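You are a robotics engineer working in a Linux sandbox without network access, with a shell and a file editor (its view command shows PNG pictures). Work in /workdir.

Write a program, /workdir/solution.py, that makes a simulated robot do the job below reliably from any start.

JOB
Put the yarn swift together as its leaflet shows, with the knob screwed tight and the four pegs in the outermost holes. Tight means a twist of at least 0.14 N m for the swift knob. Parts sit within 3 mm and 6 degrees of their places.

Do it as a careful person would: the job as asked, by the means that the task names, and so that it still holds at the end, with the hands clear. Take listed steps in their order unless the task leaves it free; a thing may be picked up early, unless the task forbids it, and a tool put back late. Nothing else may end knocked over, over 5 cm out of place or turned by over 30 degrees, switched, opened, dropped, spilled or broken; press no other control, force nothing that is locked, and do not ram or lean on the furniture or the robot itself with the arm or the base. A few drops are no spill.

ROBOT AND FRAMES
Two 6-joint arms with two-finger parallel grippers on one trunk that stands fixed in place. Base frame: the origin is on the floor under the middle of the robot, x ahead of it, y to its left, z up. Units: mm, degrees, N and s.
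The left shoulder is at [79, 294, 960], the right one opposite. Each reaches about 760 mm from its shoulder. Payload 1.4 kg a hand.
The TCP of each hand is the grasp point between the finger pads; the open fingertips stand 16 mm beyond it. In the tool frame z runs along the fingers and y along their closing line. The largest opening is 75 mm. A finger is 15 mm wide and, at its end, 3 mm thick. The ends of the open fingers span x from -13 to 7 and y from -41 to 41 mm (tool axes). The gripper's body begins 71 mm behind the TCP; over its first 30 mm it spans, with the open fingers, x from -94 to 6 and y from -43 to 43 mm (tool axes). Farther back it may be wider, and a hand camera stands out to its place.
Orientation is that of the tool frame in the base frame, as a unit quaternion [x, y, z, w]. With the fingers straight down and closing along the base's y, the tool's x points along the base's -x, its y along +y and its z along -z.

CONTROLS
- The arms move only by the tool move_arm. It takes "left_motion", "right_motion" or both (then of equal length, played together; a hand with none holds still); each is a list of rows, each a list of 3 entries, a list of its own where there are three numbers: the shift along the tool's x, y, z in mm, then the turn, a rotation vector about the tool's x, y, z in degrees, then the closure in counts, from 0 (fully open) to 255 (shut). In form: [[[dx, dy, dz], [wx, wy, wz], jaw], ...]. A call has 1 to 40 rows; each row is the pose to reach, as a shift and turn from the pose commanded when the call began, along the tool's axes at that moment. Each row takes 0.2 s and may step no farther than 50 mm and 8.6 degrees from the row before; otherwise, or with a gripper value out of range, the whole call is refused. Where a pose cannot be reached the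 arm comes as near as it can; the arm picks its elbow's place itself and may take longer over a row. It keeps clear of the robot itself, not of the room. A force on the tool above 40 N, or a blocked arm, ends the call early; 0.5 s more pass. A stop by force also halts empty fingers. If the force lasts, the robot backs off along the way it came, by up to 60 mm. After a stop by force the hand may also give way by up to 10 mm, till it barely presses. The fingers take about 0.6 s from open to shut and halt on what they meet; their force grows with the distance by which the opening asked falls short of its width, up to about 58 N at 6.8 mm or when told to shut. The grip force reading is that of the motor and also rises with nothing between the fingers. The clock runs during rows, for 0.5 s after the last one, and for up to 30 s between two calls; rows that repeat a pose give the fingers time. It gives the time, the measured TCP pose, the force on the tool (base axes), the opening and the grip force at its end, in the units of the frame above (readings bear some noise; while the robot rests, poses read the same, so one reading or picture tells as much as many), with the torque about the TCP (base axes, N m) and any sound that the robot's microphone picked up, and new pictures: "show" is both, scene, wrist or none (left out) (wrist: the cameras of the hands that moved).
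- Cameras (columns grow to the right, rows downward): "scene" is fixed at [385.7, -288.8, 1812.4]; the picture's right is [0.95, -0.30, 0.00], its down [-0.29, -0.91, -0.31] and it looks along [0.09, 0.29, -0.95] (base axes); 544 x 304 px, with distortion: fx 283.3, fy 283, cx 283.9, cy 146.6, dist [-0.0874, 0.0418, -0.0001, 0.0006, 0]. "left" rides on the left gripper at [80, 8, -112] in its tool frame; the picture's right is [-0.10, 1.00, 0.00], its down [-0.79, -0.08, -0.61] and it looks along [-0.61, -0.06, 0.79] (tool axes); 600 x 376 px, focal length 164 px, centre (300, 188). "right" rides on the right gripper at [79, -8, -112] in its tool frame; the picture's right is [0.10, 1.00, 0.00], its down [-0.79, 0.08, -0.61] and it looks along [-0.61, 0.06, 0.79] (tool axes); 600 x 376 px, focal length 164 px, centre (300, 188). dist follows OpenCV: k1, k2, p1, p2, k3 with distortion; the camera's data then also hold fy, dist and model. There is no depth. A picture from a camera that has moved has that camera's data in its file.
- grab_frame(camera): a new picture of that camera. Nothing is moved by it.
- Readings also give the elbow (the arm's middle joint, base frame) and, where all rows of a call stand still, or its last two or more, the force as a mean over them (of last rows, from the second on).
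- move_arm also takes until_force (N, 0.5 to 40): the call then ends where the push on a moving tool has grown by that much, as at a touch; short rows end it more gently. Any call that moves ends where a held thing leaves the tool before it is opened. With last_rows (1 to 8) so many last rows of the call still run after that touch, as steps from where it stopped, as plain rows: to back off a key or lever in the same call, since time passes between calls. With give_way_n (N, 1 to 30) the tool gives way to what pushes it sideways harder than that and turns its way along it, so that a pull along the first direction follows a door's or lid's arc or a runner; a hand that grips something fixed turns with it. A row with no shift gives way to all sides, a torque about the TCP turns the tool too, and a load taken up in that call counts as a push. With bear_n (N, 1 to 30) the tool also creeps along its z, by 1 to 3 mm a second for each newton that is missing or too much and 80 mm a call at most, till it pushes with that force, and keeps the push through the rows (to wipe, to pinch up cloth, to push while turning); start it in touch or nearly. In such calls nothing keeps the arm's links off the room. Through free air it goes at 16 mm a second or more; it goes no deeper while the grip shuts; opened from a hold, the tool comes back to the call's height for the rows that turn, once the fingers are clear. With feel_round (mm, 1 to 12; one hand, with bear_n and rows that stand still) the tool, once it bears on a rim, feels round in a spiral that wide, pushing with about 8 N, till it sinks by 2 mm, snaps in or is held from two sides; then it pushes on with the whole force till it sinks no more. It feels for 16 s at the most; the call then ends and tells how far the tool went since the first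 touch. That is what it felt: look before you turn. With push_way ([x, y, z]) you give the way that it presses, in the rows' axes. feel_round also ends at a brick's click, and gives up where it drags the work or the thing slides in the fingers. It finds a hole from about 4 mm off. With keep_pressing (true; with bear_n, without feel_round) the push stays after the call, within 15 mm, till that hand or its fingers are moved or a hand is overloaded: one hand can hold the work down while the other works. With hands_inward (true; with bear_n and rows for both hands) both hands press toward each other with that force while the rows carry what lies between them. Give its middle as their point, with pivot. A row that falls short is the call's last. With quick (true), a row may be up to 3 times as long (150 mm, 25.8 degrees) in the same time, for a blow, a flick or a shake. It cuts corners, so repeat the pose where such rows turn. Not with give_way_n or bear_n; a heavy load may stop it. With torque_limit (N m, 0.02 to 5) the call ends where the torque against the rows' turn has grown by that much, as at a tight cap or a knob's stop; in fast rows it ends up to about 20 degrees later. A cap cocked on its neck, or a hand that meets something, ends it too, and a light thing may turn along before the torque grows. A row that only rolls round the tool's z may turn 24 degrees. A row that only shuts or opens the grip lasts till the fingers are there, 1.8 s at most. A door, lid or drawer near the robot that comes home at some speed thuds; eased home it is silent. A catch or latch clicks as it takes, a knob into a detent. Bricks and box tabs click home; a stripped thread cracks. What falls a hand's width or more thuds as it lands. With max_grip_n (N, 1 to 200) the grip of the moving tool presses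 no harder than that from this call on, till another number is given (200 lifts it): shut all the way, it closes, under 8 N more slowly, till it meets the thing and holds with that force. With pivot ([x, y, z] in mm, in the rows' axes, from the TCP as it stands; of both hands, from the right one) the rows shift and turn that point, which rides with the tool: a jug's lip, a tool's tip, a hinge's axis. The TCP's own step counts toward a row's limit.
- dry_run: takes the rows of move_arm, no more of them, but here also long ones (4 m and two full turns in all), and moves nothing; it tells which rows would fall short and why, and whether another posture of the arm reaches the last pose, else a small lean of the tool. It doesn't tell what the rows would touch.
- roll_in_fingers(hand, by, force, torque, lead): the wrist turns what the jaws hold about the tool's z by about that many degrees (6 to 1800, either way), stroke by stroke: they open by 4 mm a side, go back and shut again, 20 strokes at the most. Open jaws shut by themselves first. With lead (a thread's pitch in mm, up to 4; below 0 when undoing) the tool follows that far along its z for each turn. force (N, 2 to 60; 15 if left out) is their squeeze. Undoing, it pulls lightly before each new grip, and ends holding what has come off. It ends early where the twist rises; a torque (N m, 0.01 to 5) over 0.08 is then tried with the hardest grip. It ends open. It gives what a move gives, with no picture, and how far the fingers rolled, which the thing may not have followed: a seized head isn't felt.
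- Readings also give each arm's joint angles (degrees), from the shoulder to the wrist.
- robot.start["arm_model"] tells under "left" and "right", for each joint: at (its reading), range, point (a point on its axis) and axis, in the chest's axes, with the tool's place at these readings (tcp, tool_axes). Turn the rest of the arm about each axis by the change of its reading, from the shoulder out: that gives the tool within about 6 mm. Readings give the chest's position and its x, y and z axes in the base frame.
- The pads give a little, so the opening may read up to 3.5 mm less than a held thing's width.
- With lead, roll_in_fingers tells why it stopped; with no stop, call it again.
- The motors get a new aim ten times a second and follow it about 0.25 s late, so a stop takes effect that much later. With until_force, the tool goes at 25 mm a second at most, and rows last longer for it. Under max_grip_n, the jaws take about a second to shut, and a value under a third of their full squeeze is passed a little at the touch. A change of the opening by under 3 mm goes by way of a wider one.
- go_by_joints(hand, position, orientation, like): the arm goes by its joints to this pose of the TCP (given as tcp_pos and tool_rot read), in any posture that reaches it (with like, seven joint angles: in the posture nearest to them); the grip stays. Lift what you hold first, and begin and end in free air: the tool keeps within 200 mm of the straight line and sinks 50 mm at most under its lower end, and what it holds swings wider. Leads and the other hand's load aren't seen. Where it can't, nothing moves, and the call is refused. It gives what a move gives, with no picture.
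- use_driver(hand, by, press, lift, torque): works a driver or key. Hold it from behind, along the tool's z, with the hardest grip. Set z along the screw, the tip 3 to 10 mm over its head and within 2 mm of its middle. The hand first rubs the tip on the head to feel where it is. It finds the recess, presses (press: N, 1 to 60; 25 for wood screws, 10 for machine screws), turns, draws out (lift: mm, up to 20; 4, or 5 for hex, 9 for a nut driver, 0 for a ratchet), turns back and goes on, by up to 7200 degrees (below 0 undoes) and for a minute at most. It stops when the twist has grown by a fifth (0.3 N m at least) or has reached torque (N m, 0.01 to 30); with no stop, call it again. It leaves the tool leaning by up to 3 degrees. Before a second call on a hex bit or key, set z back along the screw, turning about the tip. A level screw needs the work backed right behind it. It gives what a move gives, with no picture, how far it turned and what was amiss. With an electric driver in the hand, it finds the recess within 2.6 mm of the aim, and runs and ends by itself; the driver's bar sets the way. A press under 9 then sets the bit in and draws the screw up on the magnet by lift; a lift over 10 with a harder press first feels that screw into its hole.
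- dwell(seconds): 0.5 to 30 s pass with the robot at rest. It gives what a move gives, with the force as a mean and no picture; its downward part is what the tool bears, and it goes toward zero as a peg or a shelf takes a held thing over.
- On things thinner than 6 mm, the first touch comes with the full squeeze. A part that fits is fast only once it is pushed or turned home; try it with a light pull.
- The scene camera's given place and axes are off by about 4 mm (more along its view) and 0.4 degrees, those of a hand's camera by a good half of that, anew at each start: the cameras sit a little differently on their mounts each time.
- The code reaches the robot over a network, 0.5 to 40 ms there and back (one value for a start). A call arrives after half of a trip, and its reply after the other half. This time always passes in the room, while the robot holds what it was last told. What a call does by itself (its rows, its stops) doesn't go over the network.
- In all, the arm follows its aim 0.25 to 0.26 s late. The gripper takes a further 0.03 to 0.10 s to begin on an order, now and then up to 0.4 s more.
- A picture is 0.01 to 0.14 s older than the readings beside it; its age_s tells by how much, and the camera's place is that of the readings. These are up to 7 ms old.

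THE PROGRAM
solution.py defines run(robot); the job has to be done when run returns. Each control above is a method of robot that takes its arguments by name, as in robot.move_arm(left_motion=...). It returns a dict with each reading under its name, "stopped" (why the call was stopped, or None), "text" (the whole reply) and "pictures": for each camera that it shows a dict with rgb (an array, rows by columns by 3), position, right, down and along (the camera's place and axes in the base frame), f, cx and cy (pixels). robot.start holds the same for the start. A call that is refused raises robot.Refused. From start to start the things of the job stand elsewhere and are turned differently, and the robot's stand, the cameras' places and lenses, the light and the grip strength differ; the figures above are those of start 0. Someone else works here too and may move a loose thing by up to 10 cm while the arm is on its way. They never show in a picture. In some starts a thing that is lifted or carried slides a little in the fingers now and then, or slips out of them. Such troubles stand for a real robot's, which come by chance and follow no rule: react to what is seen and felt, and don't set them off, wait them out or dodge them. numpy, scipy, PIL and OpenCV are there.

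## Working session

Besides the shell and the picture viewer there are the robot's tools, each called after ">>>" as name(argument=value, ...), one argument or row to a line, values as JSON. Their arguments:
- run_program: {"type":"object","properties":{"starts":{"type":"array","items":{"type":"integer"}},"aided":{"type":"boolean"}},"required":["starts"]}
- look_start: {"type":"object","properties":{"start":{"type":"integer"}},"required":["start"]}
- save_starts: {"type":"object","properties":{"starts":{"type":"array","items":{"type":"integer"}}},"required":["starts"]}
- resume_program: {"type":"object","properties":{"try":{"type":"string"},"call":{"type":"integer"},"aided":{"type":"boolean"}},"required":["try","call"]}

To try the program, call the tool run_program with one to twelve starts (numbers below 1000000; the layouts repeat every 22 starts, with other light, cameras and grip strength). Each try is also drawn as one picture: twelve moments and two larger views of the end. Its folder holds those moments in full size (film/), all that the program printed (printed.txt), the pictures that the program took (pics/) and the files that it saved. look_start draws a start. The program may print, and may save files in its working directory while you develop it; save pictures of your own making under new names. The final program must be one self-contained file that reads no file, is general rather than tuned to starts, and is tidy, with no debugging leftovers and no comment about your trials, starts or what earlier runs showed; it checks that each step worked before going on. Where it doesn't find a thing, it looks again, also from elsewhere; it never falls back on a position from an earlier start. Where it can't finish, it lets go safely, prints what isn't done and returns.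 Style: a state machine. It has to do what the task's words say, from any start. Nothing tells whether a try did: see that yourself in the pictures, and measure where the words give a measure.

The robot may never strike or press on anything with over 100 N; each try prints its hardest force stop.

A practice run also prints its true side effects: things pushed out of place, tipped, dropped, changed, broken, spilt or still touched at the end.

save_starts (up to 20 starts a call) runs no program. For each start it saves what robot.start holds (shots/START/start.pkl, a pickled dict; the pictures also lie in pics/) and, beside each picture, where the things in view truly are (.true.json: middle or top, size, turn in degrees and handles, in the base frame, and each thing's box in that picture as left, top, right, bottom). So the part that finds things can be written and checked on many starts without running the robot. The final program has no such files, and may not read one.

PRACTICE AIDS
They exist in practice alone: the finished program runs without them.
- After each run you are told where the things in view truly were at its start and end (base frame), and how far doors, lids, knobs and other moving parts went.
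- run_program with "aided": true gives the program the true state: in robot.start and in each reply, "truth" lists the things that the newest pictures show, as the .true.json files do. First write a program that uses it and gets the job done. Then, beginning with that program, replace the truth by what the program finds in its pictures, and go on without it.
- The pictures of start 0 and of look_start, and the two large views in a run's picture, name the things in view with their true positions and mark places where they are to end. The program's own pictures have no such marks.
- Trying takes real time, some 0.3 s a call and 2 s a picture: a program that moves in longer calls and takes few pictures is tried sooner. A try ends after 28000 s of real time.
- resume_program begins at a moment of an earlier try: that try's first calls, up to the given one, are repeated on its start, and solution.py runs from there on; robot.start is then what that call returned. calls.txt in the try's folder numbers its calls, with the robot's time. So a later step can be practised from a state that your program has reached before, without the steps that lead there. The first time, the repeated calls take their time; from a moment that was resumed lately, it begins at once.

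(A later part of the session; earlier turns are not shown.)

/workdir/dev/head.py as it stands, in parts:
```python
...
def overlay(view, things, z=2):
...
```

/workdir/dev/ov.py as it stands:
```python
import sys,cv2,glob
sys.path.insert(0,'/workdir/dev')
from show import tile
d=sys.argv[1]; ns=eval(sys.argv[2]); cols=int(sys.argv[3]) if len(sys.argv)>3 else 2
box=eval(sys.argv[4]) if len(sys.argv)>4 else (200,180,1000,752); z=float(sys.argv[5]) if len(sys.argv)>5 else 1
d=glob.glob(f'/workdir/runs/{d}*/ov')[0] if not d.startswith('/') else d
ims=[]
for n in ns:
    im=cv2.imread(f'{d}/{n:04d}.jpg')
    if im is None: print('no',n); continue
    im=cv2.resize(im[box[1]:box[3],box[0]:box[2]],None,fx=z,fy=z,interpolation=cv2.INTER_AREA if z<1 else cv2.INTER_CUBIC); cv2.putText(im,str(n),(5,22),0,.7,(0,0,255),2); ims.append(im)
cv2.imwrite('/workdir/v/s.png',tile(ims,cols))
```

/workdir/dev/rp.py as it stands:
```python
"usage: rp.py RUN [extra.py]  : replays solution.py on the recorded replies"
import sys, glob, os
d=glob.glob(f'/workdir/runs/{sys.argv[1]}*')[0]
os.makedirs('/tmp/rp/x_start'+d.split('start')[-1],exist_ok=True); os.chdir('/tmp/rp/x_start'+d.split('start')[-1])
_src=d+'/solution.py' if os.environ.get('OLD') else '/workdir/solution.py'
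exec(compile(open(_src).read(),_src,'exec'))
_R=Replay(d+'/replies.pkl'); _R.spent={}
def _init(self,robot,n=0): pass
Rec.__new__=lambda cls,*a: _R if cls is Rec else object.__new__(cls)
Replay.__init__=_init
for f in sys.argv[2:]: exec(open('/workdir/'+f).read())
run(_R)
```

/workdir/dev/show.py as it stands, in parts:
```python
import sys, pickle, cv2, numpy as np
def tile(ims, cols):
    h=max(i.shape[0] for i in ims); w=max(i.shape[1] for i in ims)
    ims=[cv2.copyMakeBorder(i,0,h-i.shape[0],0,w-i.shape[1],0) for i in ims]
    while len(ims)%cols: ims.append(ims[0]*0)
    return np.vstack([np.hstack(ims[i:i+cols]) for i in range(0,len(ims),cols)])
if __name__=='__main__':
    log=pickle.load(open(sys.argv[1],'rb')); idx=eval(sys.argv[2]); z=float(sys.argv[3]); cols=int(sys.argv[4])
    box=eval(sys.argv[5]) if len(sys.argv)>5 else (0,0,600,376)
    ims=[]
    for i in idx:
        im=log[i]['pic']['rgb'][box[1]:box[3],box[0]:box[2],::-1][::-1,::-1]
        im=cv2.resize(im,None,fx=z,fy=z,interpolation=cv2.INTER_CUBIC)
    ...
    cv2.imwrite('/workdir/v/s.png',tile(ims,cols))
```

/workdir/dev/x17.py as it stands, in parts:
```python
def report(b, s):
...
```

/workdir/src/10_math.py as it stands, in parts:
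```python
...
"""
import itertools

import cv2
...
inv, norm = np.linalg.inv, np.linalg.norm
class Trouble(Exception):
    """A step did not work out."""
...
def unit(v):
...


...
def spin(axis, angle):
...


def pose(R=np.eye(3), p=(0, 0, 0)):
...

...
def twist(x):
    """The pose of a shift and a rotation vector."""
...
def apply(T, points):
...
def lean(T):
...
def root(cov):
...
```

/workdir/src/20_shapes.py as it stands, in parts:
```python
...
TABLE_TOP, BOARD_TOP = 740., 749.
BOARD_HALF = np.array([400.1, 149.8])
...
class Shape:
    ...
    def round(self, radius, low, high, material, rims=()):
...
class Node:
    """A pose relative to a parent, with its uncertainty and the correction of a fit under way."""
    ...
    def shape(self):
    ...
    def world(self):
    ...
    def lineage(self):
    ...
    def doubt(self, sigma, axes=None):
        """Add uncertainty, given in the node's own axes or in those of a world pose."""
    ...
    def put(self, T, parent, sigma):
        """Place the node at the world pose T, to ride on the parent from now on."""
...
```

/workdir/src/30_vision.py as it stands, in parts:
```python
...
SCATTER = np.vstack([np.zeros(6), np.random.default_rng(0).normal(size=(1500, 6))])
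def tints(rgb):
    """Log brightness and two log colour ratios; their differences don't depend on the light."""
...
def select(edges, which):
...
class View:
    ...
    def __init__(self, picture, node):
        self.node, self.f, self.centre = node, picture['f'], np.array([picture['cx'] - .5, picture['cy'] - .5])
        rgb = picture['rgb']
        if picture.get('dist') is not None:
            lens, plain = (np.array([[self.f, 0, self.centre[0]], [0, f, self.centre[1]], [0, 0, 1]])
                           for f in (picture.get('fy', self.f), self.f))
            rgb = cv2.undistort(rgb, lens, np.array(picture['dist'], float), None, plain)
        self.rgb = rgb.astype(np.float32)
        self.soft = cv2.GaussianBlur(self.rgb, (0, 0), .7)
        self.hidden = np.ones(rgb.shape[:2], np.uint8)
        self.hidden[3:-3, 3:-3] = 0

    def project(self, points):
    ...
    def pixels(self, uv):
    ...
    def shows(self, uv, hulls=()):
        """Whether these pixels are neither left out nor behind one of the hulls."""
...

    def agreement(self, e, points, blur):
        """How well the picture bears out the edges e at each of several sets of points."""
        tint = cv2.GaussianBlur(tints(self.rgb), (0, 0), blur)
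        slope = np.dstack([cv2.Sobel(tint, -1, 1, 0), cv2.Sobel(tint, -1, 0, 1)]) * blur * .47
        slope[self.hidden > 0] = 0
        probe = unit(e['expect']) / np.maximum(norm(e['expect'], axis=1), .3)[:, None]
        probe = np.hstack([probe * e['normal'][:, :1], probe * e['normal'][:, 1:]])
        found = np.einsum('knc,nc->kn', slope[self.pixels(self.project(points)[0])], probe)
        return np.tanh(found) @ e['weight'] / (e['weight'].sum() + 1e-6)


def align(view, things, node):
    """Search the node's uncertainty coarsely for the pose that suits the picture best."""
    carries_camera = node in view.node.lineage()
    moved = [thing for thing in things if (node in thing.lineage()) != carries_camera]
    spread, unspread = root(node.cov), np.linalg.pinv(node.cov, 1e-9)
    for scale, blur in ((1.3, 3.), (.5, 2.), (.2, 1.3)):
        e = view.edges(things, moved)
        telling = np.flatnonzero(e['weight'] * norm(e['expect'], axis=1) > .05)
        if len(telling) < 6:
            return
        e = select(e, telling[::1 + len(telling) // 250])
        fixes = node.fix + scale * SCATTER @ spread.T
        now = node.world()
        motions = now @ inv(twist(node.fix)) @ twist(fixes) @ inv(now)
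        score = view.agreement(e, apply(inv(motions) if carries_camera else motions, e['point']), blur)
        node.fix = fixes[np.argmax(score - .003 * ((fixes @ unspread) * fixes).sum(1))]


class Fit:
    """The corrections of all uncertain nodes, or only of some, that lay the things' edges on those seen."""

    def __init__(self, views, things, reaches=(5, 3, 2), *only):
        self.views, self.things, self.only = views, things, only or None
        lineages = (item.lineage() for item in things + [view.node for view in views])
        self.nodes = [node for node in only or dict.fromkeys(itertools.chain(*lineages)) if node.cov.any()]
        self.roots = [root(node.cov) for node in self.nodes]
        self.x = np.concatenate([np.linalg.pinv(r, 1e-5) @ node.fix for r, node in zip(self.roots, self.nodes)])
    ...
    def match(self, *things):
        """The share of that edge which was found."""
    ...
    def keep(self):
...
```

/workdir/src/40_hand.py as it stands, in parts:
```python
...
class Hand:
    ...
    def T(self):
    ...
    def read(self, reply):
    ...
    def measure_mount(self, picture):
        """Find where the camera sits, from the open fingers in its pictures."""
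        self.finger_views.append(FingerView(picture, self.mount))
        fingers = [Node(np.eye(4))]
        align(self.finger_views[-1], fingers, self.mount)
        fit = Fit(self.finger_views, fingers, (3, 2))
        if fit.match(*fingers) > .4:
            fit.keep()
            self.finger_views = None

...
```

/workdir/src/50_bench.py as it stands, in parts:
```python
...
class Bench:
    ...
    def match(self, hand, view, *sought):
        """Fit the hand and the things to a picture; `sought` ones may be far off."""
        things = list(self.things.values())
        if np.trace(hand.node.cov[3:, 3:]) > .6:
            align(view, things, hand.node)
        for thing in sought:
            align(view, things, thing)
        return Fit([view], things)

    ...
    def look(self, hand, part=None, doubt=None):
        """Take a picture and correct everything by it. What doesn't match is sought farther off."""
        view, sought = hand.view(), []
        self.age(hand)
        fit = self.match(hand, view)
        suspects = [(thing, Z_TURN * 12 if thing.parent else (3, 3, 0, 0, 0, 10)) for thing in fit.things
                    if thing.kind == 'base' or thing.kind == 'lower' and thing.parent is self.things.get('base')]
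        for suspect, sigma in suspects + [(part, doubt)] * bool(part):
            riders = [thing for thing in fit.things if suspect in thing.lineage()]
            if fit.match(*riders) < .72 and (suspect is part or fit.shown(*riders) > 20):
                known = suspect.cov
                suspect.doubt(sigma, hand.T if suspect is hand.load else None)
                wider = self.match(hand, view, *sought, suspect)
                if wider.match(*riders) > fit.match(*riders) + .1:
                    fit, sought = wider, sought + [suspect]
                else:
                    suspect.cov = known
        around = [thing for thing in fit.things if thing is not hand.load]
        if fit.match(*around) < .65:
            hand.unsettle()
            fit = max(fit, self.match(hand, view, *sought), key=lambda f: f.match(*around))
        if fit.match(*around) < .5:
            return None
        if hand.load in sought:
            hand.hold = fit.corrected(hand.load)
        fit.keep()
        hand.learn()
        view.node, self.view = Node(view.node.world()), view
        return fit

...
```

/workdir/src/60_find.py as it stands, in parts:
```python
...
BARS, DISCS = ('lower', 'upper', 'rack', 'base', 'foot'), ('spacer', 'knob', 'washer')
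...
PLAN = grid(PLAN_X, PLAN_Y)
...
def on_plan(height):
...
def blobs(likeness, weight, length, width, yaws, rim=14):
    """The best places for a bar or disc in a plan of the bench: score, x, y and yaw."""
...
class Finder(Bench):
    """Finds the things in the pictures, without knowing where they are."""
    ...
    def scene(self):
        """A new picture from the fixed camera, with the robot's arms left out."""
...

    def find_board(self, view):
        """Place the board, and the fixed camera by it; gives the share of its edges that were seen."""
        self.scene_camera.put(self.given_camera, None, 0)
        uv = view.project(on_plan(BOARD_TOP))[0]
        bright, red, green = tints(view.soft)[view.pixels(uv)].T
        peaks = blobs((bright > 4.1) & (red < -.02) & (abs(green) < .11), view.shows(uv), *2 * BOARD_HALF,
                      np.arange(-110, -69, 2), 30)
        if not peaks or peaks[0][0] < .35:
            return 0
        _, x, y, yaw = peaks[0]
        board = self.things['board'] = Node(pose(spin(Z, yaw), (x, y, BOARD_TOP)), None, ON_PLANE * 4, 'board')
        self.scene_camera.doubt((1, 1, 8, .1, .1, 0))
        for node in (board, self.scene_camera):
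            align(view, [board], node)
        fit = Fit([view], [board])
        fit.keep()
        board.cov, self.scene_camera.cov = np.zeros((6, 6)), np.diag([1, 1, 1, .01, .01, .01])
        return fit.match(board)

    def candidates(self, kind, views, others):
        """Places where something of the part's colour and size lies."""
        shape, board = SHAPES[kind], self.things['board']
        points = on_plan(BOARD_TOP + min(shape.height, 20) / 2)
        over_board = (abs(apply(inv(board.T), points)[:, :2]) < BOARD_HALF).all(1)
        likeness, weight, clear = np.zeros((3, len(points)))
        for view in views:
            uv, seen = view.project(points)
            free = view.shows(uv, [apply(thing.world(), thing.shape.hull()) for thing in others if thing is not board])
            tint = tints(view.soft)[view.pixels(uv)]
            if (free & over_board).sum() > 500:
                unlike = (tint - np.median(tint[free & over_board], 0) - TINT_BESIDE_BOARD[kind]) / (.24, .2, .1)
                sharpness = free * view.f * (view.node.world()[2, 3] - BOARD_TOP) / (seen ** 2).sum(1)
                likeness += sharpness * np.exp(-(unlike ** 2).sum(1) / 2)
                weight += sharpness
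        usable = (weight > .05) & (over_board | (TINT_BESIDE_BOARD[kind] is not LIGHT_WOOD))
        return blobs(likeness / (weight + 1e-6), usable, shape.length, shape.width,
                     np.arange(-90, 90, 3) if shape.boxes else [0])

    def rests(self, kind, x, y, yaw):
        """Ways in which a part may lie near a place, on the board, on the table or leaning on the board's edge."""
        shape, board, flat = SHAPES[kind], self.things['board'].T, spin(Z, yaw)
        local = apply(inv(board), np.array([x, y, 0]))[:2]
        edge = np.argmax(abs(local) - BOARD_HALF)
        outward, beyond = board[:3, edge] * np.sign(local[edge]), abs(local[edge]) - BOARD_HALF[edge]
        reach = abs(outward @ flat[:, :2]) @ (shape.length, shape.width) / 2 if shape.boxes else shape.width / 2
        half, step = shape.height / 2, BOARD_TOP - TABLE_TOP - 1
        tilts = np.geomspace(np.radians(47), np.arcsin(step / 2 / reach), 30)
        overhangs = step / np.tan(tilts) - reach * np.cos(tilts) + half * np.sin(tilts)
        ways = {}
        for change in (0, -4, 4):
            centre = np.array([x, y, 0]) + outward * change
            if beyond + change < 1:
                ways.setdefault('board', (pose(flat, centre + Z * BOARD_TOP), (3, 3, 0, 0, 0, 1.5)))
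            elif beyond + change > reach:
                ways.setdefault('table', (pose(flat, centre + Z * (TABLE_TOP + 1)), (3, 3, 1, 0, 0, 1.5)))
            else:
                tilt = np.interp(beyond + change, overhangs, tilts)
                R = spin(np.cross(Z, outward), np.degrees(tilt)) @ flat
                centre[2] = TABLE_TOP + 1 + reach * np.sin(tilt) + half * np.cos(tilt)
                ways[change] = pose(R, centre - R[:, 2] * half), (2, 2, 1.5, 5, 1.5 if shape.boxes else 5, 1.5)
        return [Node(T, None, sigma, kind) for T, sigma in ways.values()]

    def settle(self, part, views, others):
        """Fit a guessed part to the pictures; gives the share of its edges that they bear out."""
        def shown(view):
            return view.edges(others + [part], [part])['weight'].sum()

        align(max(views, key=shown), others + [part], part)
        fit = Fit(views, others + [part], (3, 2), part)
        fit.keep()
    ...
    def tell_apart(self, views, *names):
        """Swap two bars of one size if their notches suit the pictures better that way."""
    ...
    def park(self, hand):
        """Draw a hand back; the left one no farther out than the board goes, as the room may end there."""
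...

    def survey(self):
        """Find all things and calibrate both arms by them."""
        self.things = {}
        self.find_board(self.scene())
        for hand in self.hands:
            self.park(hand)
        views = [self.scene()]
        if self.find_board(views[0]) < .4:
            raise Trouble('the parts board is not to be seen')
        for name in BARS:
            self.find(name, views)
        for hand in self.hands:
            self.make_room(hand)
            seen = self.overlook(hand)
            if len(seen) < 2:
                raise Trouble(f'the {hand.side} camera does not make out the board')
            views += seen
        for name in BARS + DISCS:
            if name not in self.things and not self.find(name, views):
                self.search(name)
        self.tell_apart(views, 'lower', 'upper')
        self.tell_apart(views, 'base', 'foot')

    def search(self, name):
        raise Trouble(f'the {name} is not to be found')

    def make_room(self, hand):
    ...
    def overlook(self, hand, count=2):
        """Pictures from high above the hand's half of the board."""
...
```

View /workdir/v/s.png

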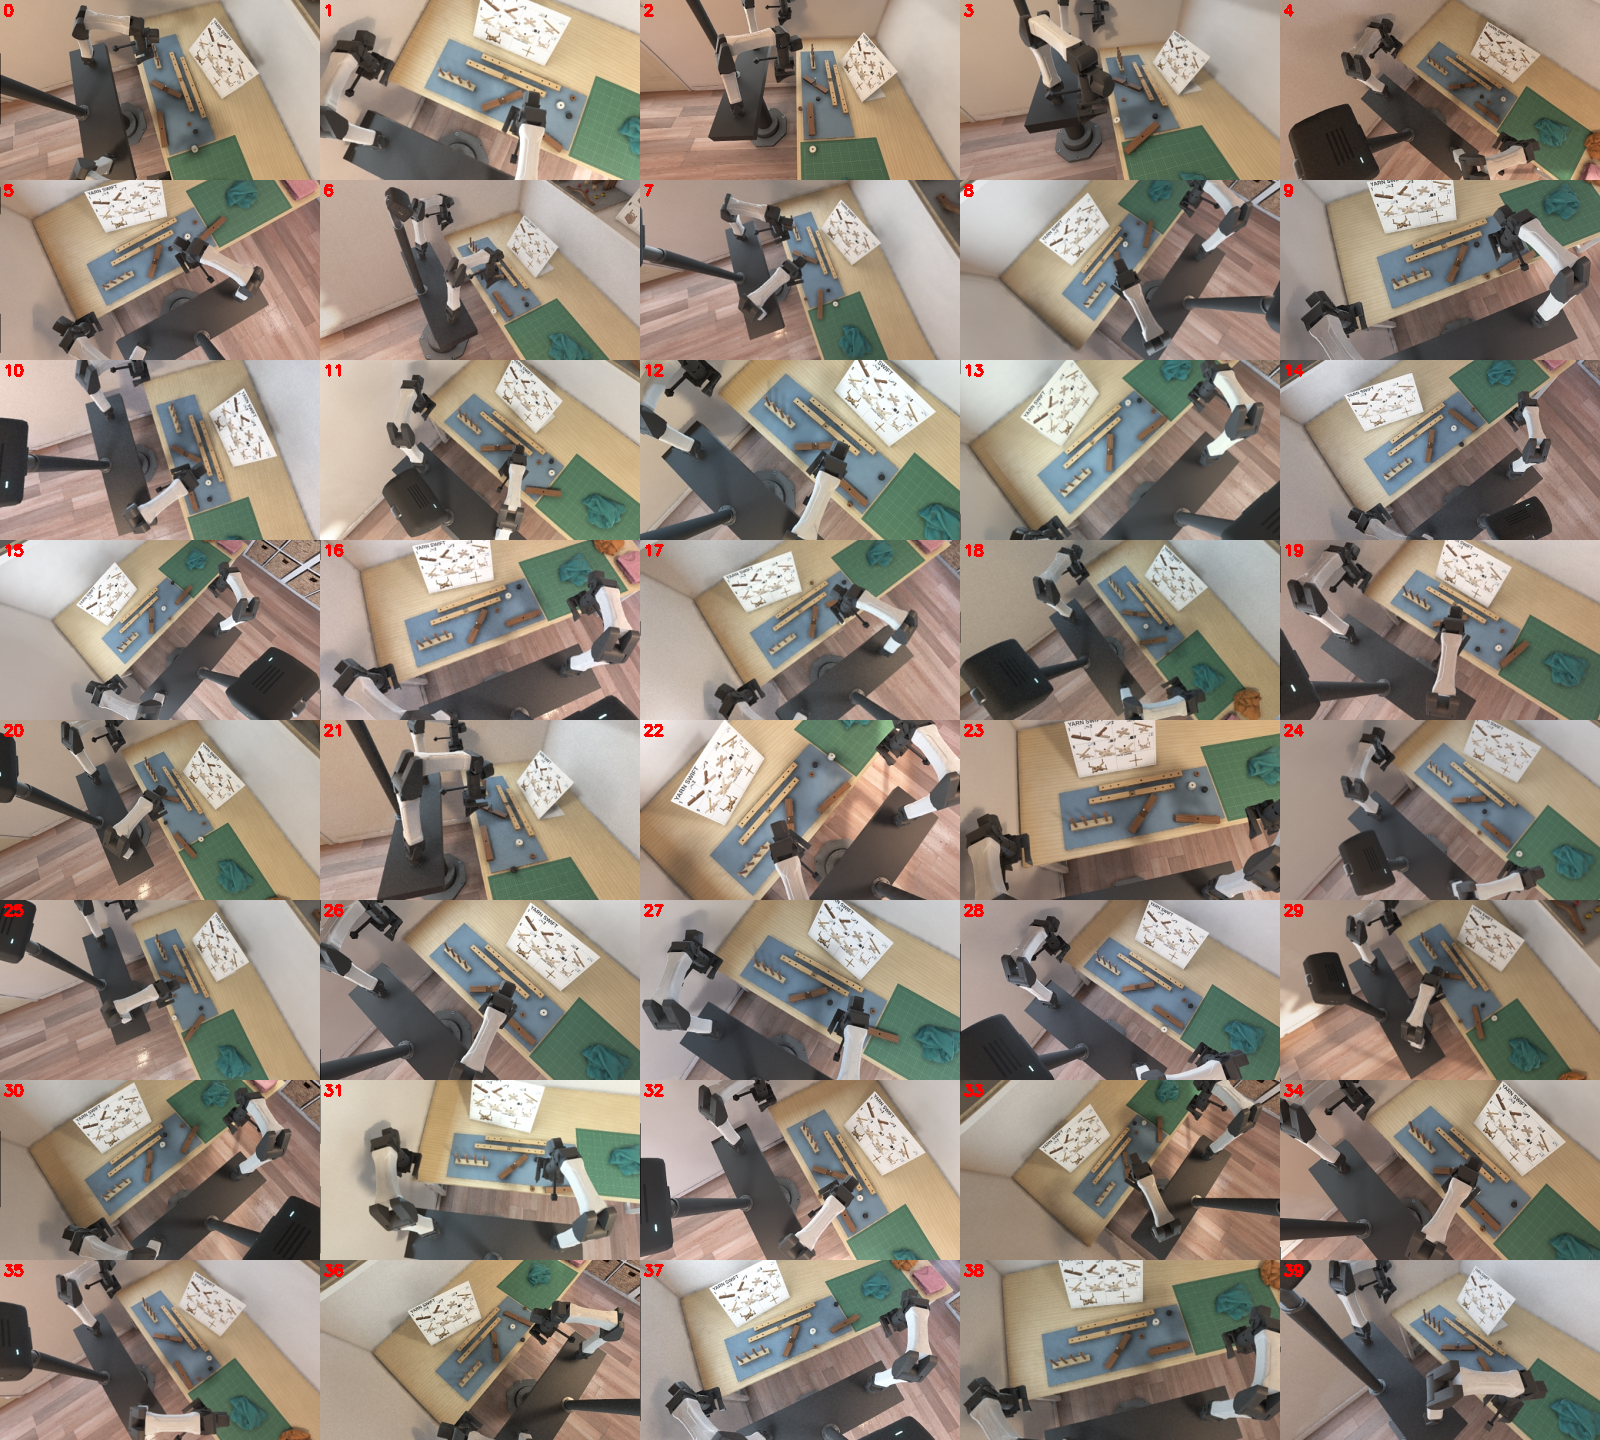

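```bash
cd /workdir && python - <<'E'
import re
s=open('src/60_find.py').read()
old=s[s.index("    def find_board(self, view):"):s.index("    def candidates(")]
new='''    def find_board(self, views):
        """Place the board, and the fixed camera by it; gives the share of its edges that were seen."""
        self.scene_camera.put(self.given_camera, None, 0)
        blue, weight = np.zeros((2, len(PLAN)))
        for view in views:
            uv = view.project(on_plan(BOARD_TOP))[0]
            bright, red, green = tints(view.soft)[view.pixels(uv)].T
            blue += view.shows(uv) & (bright > 4.1) & (red < -.02) & (abs(green) < .11)
            weight += view.shows(uv)
        peaks = blobs(blue / np.maximum(weight, 1), weight > 0, *2 * BOARD_HALF, np.arange(-110, -69, 2), 30)
        if not peaks or peaks[0][0] < .35:
            return 0
        _, x, y, yaw = peaks[0]
        board = self.things['board'] = Node(pose(spin(Z, yaw), (x, y, BOARD_TOP)), None, (12, 6, 0, 0, 0, 1.5), 'board')
        self.scene_camera.doubt((1, 1, 8, .1, .1, 0))
        for node in (board, self.scene_camera):
            align(views, [board], node)
        fit = Fit(views, [board])
        fit.keep()
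        board.cov, self.scene_camera.cov = np.zeros((6, 6)), np.diag([4, 4, 9, .04, .04, .04])
        return fit.match(board)

'''
s=s.replace(old,new)
s=s.replace('''        def shown(view):
            return view.edges(others + [part], [part])['weight'].sum()

        align(max(views, key=shown), others + [part], part)
''','''        align(views, others + [part], part)
''')
s=s.replace("(3, 3, 0, 0, 0, 1.5)))","(along, 3, 0, 0, 0, 1.5)))").replace("(3, 3, 1, 0, 0, 1.5)))","(along, 3, 1, 0, 0, 1.5)))")
s=s.replace("(2, 2, 1.5, 5, 1.5 if shape.boxes else 5, 1.5)","(along, 2.5, 1.5, 5, 1.5 if shape.boxes else 5, 1.5)")
s=s.replace("        ways = {}\n","        ways, along = {}, 8 if shape.boxes else 3\n")
old=s[s.index("    def survey(self):"):s.index("    def search(")]
new='''    def survey(self):
        """Find all things and calibrate both arms by them."""
        self.things, views = {}, [self.scene()]
        self.find_board(views)
        for hand in self.hands:
            self.park(hand)
        views.append(self.scene())
        if self.find_board(views) < .4:
            raise Trouble('the parts board is not to be seen')
        for name in BARS[:2]:
            self.find(name, views)
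        for hand in self.hands:
            self.make_room(hand)
            seen = self.overlook(hand)
            if len(seen) < 2:
                raise Trouble(f'the {hand.side} camera does not make out the board')
            views += seen
        self.things = dict(board=self.things['board'])
        for name in BARS + DISCS:
            if not self.find(name, views):
                self.search(name)
        self.tell_apart(views, 'lower', 'upper')
        self.tell_apart(views, 'base', 'foot')
        Fit(views, list(self.things.values()), (3, 2)).keep()

'''
s=s.replace(old,new)
open('src/60_find.py','w').write(s)

s=open('src/30_vision.py').read()
old=s[s.index("    def agreement("):s.index("class Fit:")]
new='''    def agreement(self, e, points, blur):
        """How much of the edges e the picture bears out at each of several sets of points."""
        if blur not in self.slopes:
            tint = cv2.GaussianBlur(tints(self.rgb), (0, 0), blur)
            self.slopes[blur] = np.dstack([cv2.Sobel(tint, -1, 1, 0), cv2.Sobel(tint, -1, 0, 1)]) * blur * .47
            self.slopes[blur][self.hidden > 0] = 0
        probe = unit(e['expect']) / np.maximum(norm(e['expect'], axis=1), .3)[:, None]
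        probe = np.hstack([probe * e['normal'][:, :1], probe * e['normal'][:, 1:]])
        found = np.einsum('knc,nc->kn', self.slopes[blur][self.pixels(self.project(points)[0])], probe)
        return np.tanh(found) @ e['weight']


def align(views, things, node):
    """Search the node's uncertainty coarsely for the pose that suits the pictures best."""
    carries_camera = node in views[0].node.lineage()
    moved = [thing for thing in things if (node in thing.lineage()) != carries_camera]
    spread, unspread = root(node.cov), np.linalg.pinv(node.cov, 1e-9)
    for scale, blur in ((1.3, 3.), (.5, 2.), (.2, 1.3)):
        edges = [view.edges(things, moved) for view in views]
        edges = [select(e, e['weight'] * norm(e['expect'], axis=1) > .05) for e in edges]
        count = sum(len(e['uv']) for e in edges)
        if count < 6:
            return
        edges = [select(e, slice(None, None, 1 + count // 300)) for e in edges]
        fixes = node.fix + scale * SCATTER @ spread.T
        now = node.world()
        motions = now @ inv(twist(node.fix)) @ twist(fixes) @ inv(now)
        score = sum(view.agreement(e, apply(inv(motions) if carries_camera else motions, e['point']), blur)
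                    for view, e in zip(views, edges) if len(e['uv'])) / sum(e['weight'].sum() for e in edges)
        node.fix = fixes[np.argmax(score - .003 * ((fixes @ unspread) * fixes).sum(1))]


'''
s=s.replace(old,new)
s=s.replace("        self.hidden = np.ones(rgb.shape[:2], np.uint8)\n","        self.slopes, self.hidden = {}, np.ones(rgb.shape[:2], np.uint8)\n")
open('src/30_vision.py','w').write(s)
s=open('src/40_hand.py').read()
s=s.replace("align(self.finger_views[-1], fingers, self.mount)","align(self.finger_views[-1:], fingers, self.mount)")
open('src/40_hand.py','w').write(s)
s=open('src/50_bench.py').read()
s=s.replace("align(view, things, hand.node)","align([view], things, hand.node)").replace("align(view, things, thing)","align([view], things, thing)")
s=s.replace("view.node, self.view = Node(view.node.world()), view","view.node.parent, self.view = copy.copy(hand.node), view")
open('src/50_bench.py','w').write(s)
s=open('src/10_math.py').read()
s=s.replace("import itertools\n","import copy\nimport itertools\n")
open('src/10_math.py','w').write(s)
E
cat > dev/p_merit.py <<'E'
_settle=Finder.settle; _find=Finder.find
LOGM=[]
def settle(self,part,views,others):
    r=_settle(self,part,views,others); LOGM.append((round(sys._getframe(1).f_locals['score'],2),round(r,2),part.T[:2,3].round(0),round(lean(part.T)))); return r
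def find(self,name,views,*a,**k):
    LOGM.clear(); t=time.time(); r=_find(self,name,views,*a,**k); print('  ',name,r,f'{time.time()-t:.1f}s',*[f'{a}+{b}@{c}/{d}' for a,b,c,d in LOGM]); return r
Finder.settle=settle; Finder.find=find
E
dev/mk dev/head.py dev/x17.py; for s in 3 9 2 21; do python dev/rp.py 032_start$s dev/p_merit.py; done
```

```text
   lower True 1.9s 0.6899999976158142+0.32@[ 649. -156.]/0 0.6000000238418579+0.81@[585. -96.]/0
   upper True 2.7s 0.6899999976158142+0.31@[ 649. -156.]/0 0.36000001430511475+0.08@[ 665. -456.]/0 0.25999999046325684+0.42@[461. 252.]/0 0.20999999344348907+0.09@[619. -40.]/0
   lower True 2.4s 0.6800000071525574+0.74@[ 647. -156.]/0 0.6800000071525574+0.91@[585. -96.]/0
   upper True 2.0s 0.6700000166893005+0.75@[ 647. -156.]/0
   rack True 2.0s 0.5+0.75@[469. 129.]/0
   base True 3.4s 0.5199999809265137+0.72@[ 458. -543.]/5 0.5199999809265137+0.73@[ 458. -542.]/5 0.5199999809265137+0.71@[ 458. -543.]/5 0.4300000071525574+0.88@[ 470. -127.]/0
   foot True 3.1s 0.5199999809265137+0.88@[ 458. -543.]/5 0.5199999809265137+0.88@[ 458. -543.]/5 0.5199999809265137+0.88@[ 458. -543.]/5
   spacer True 0.9s 0.6499999761581421+0.64@[ 352. -417.]/0 0.6499999761581421+0.8@[ 357. -417.]/16
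   knob True 0.5s 0.6600000262260437+0.94@[ 564. -433.]/0
   washer True 0.6s 0.6700000166893005+0.89@[ 420. -265.]/0
board [-2.  1.] 0.3 (foot 5) (spacer 16) 
   lower True 1.7s 0.75+0.88@[584. -52.]/0
   upper True 3.0s 0.7099999785423279+0.22@[ 651. -112.]/0 0.5600000023841858+0.36@[471. 293.]/0 0.36000001430511475+0.05@[663. 192.]/0 0.30000001192092896+0.07@[ 668. -425.]/0 0.30000001192092896+0.11@[ 670. -424.]/12
   lower True 2.0s 0.75+0.92@[584. -53.]/0
   upper True 2.4s 0.7099999785423279+0.68@[ 645. -113.]/0 0.5099999904632568+0.29@[467. 290.]/0
   rack True 2.0s 0.6499999761581421+0.8@[468. 172.]/0
   base True 2.5s 0.6100000143051147+0.93@[469. -83.]/0
   foot True 4.0s 0.5600000023841858+0.8@[ 360. -391.]/9 0.5600000023841858+0.79@[ 361. -391.]/13 0.5600000023841858+0.79@[ 360. -391.]/9
   spacer True 0.8s 0.800000011920929+0.98@[ 456. -334.]/0
   knob True 1.3s 0.7400000095367432+0.97@[ 532. -224.]/0
   washer True 1.6s 0.49000000953674316+0.96@[ 347. -206.]/0 0.49000000953674316+0.89@[ 349. -207.]/19
board [-4. -6.] 0.1 (foot 9) 
   lower True 2.5s 0.7699999809265137+0.37@[650. -16.]/0 0.75+0.8@[587.  44.]/0
   upper True 3.7s 0.7599999904632568+0.39@[650. -16.]/0 0.36000001430511475+0.09@[668. 299.]/0 0.3199999928474426+0.32@[461. 389.]/0 0.28999999165534973+0.11@[ 672. -316.]/0 0.28999999165534973+0.08@[ 675. -316.]/13
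   lower True 2.4s 0.7699999809265137+0.37@[650. -16.]/0 0.75+0.8@[587.  44.]/0
   upper True 4.3s 0.7599999904632568+0.39@[650. -16.]/0 0.36000001430511475+0.09@[668. 299.]/0 0.3199999928474426+0.32@[461. 389.]/0 0.28999999165534973+0.11@[ 672. -316.]/0 0.28999999165534973+0.08@[ 675. -316.]/13replay ends at 10 move_arm
replay ends at 10 move_arm
```

```bash
cd /workdir && sed -i "s#d=glob.glob(f'/workdir/runs/{sys.argv\[1\]}\*')\[0\]#d=sorted(glob.glob(f'/workdir/runs/{sys.argv[1]}*'))[0]#" dev/rp.py && sed -i "s#d=glob.glob(f'/workdir/runs/{d}\*/ov')\[0\]#d=sorted(glob.glob(f'/workdir/runs/{d}*/ov'))[0]#" dev/ov.py && cat > dev/p_up.py <<'E'
def overlook(self,hand,count=2):
    v=sys._getframe(1).f_locals['views'][-1]; th=list(self.things.values())
    uv=v.project(self.things['upper'].T[:3,3][None])[0][0]; x,y=(uv*6).astype(int)
    a=overlay(v,th,6)[max(y-400,0):y+400,max(x-500,0):x+500]; cv2.imwrite('/workdir/v/s.png',a); raise SystemExit
Finder.overlook=overlook
E
python dev/rp.py 032_start9 dev/p_up.py
```

```text
(no output)
```

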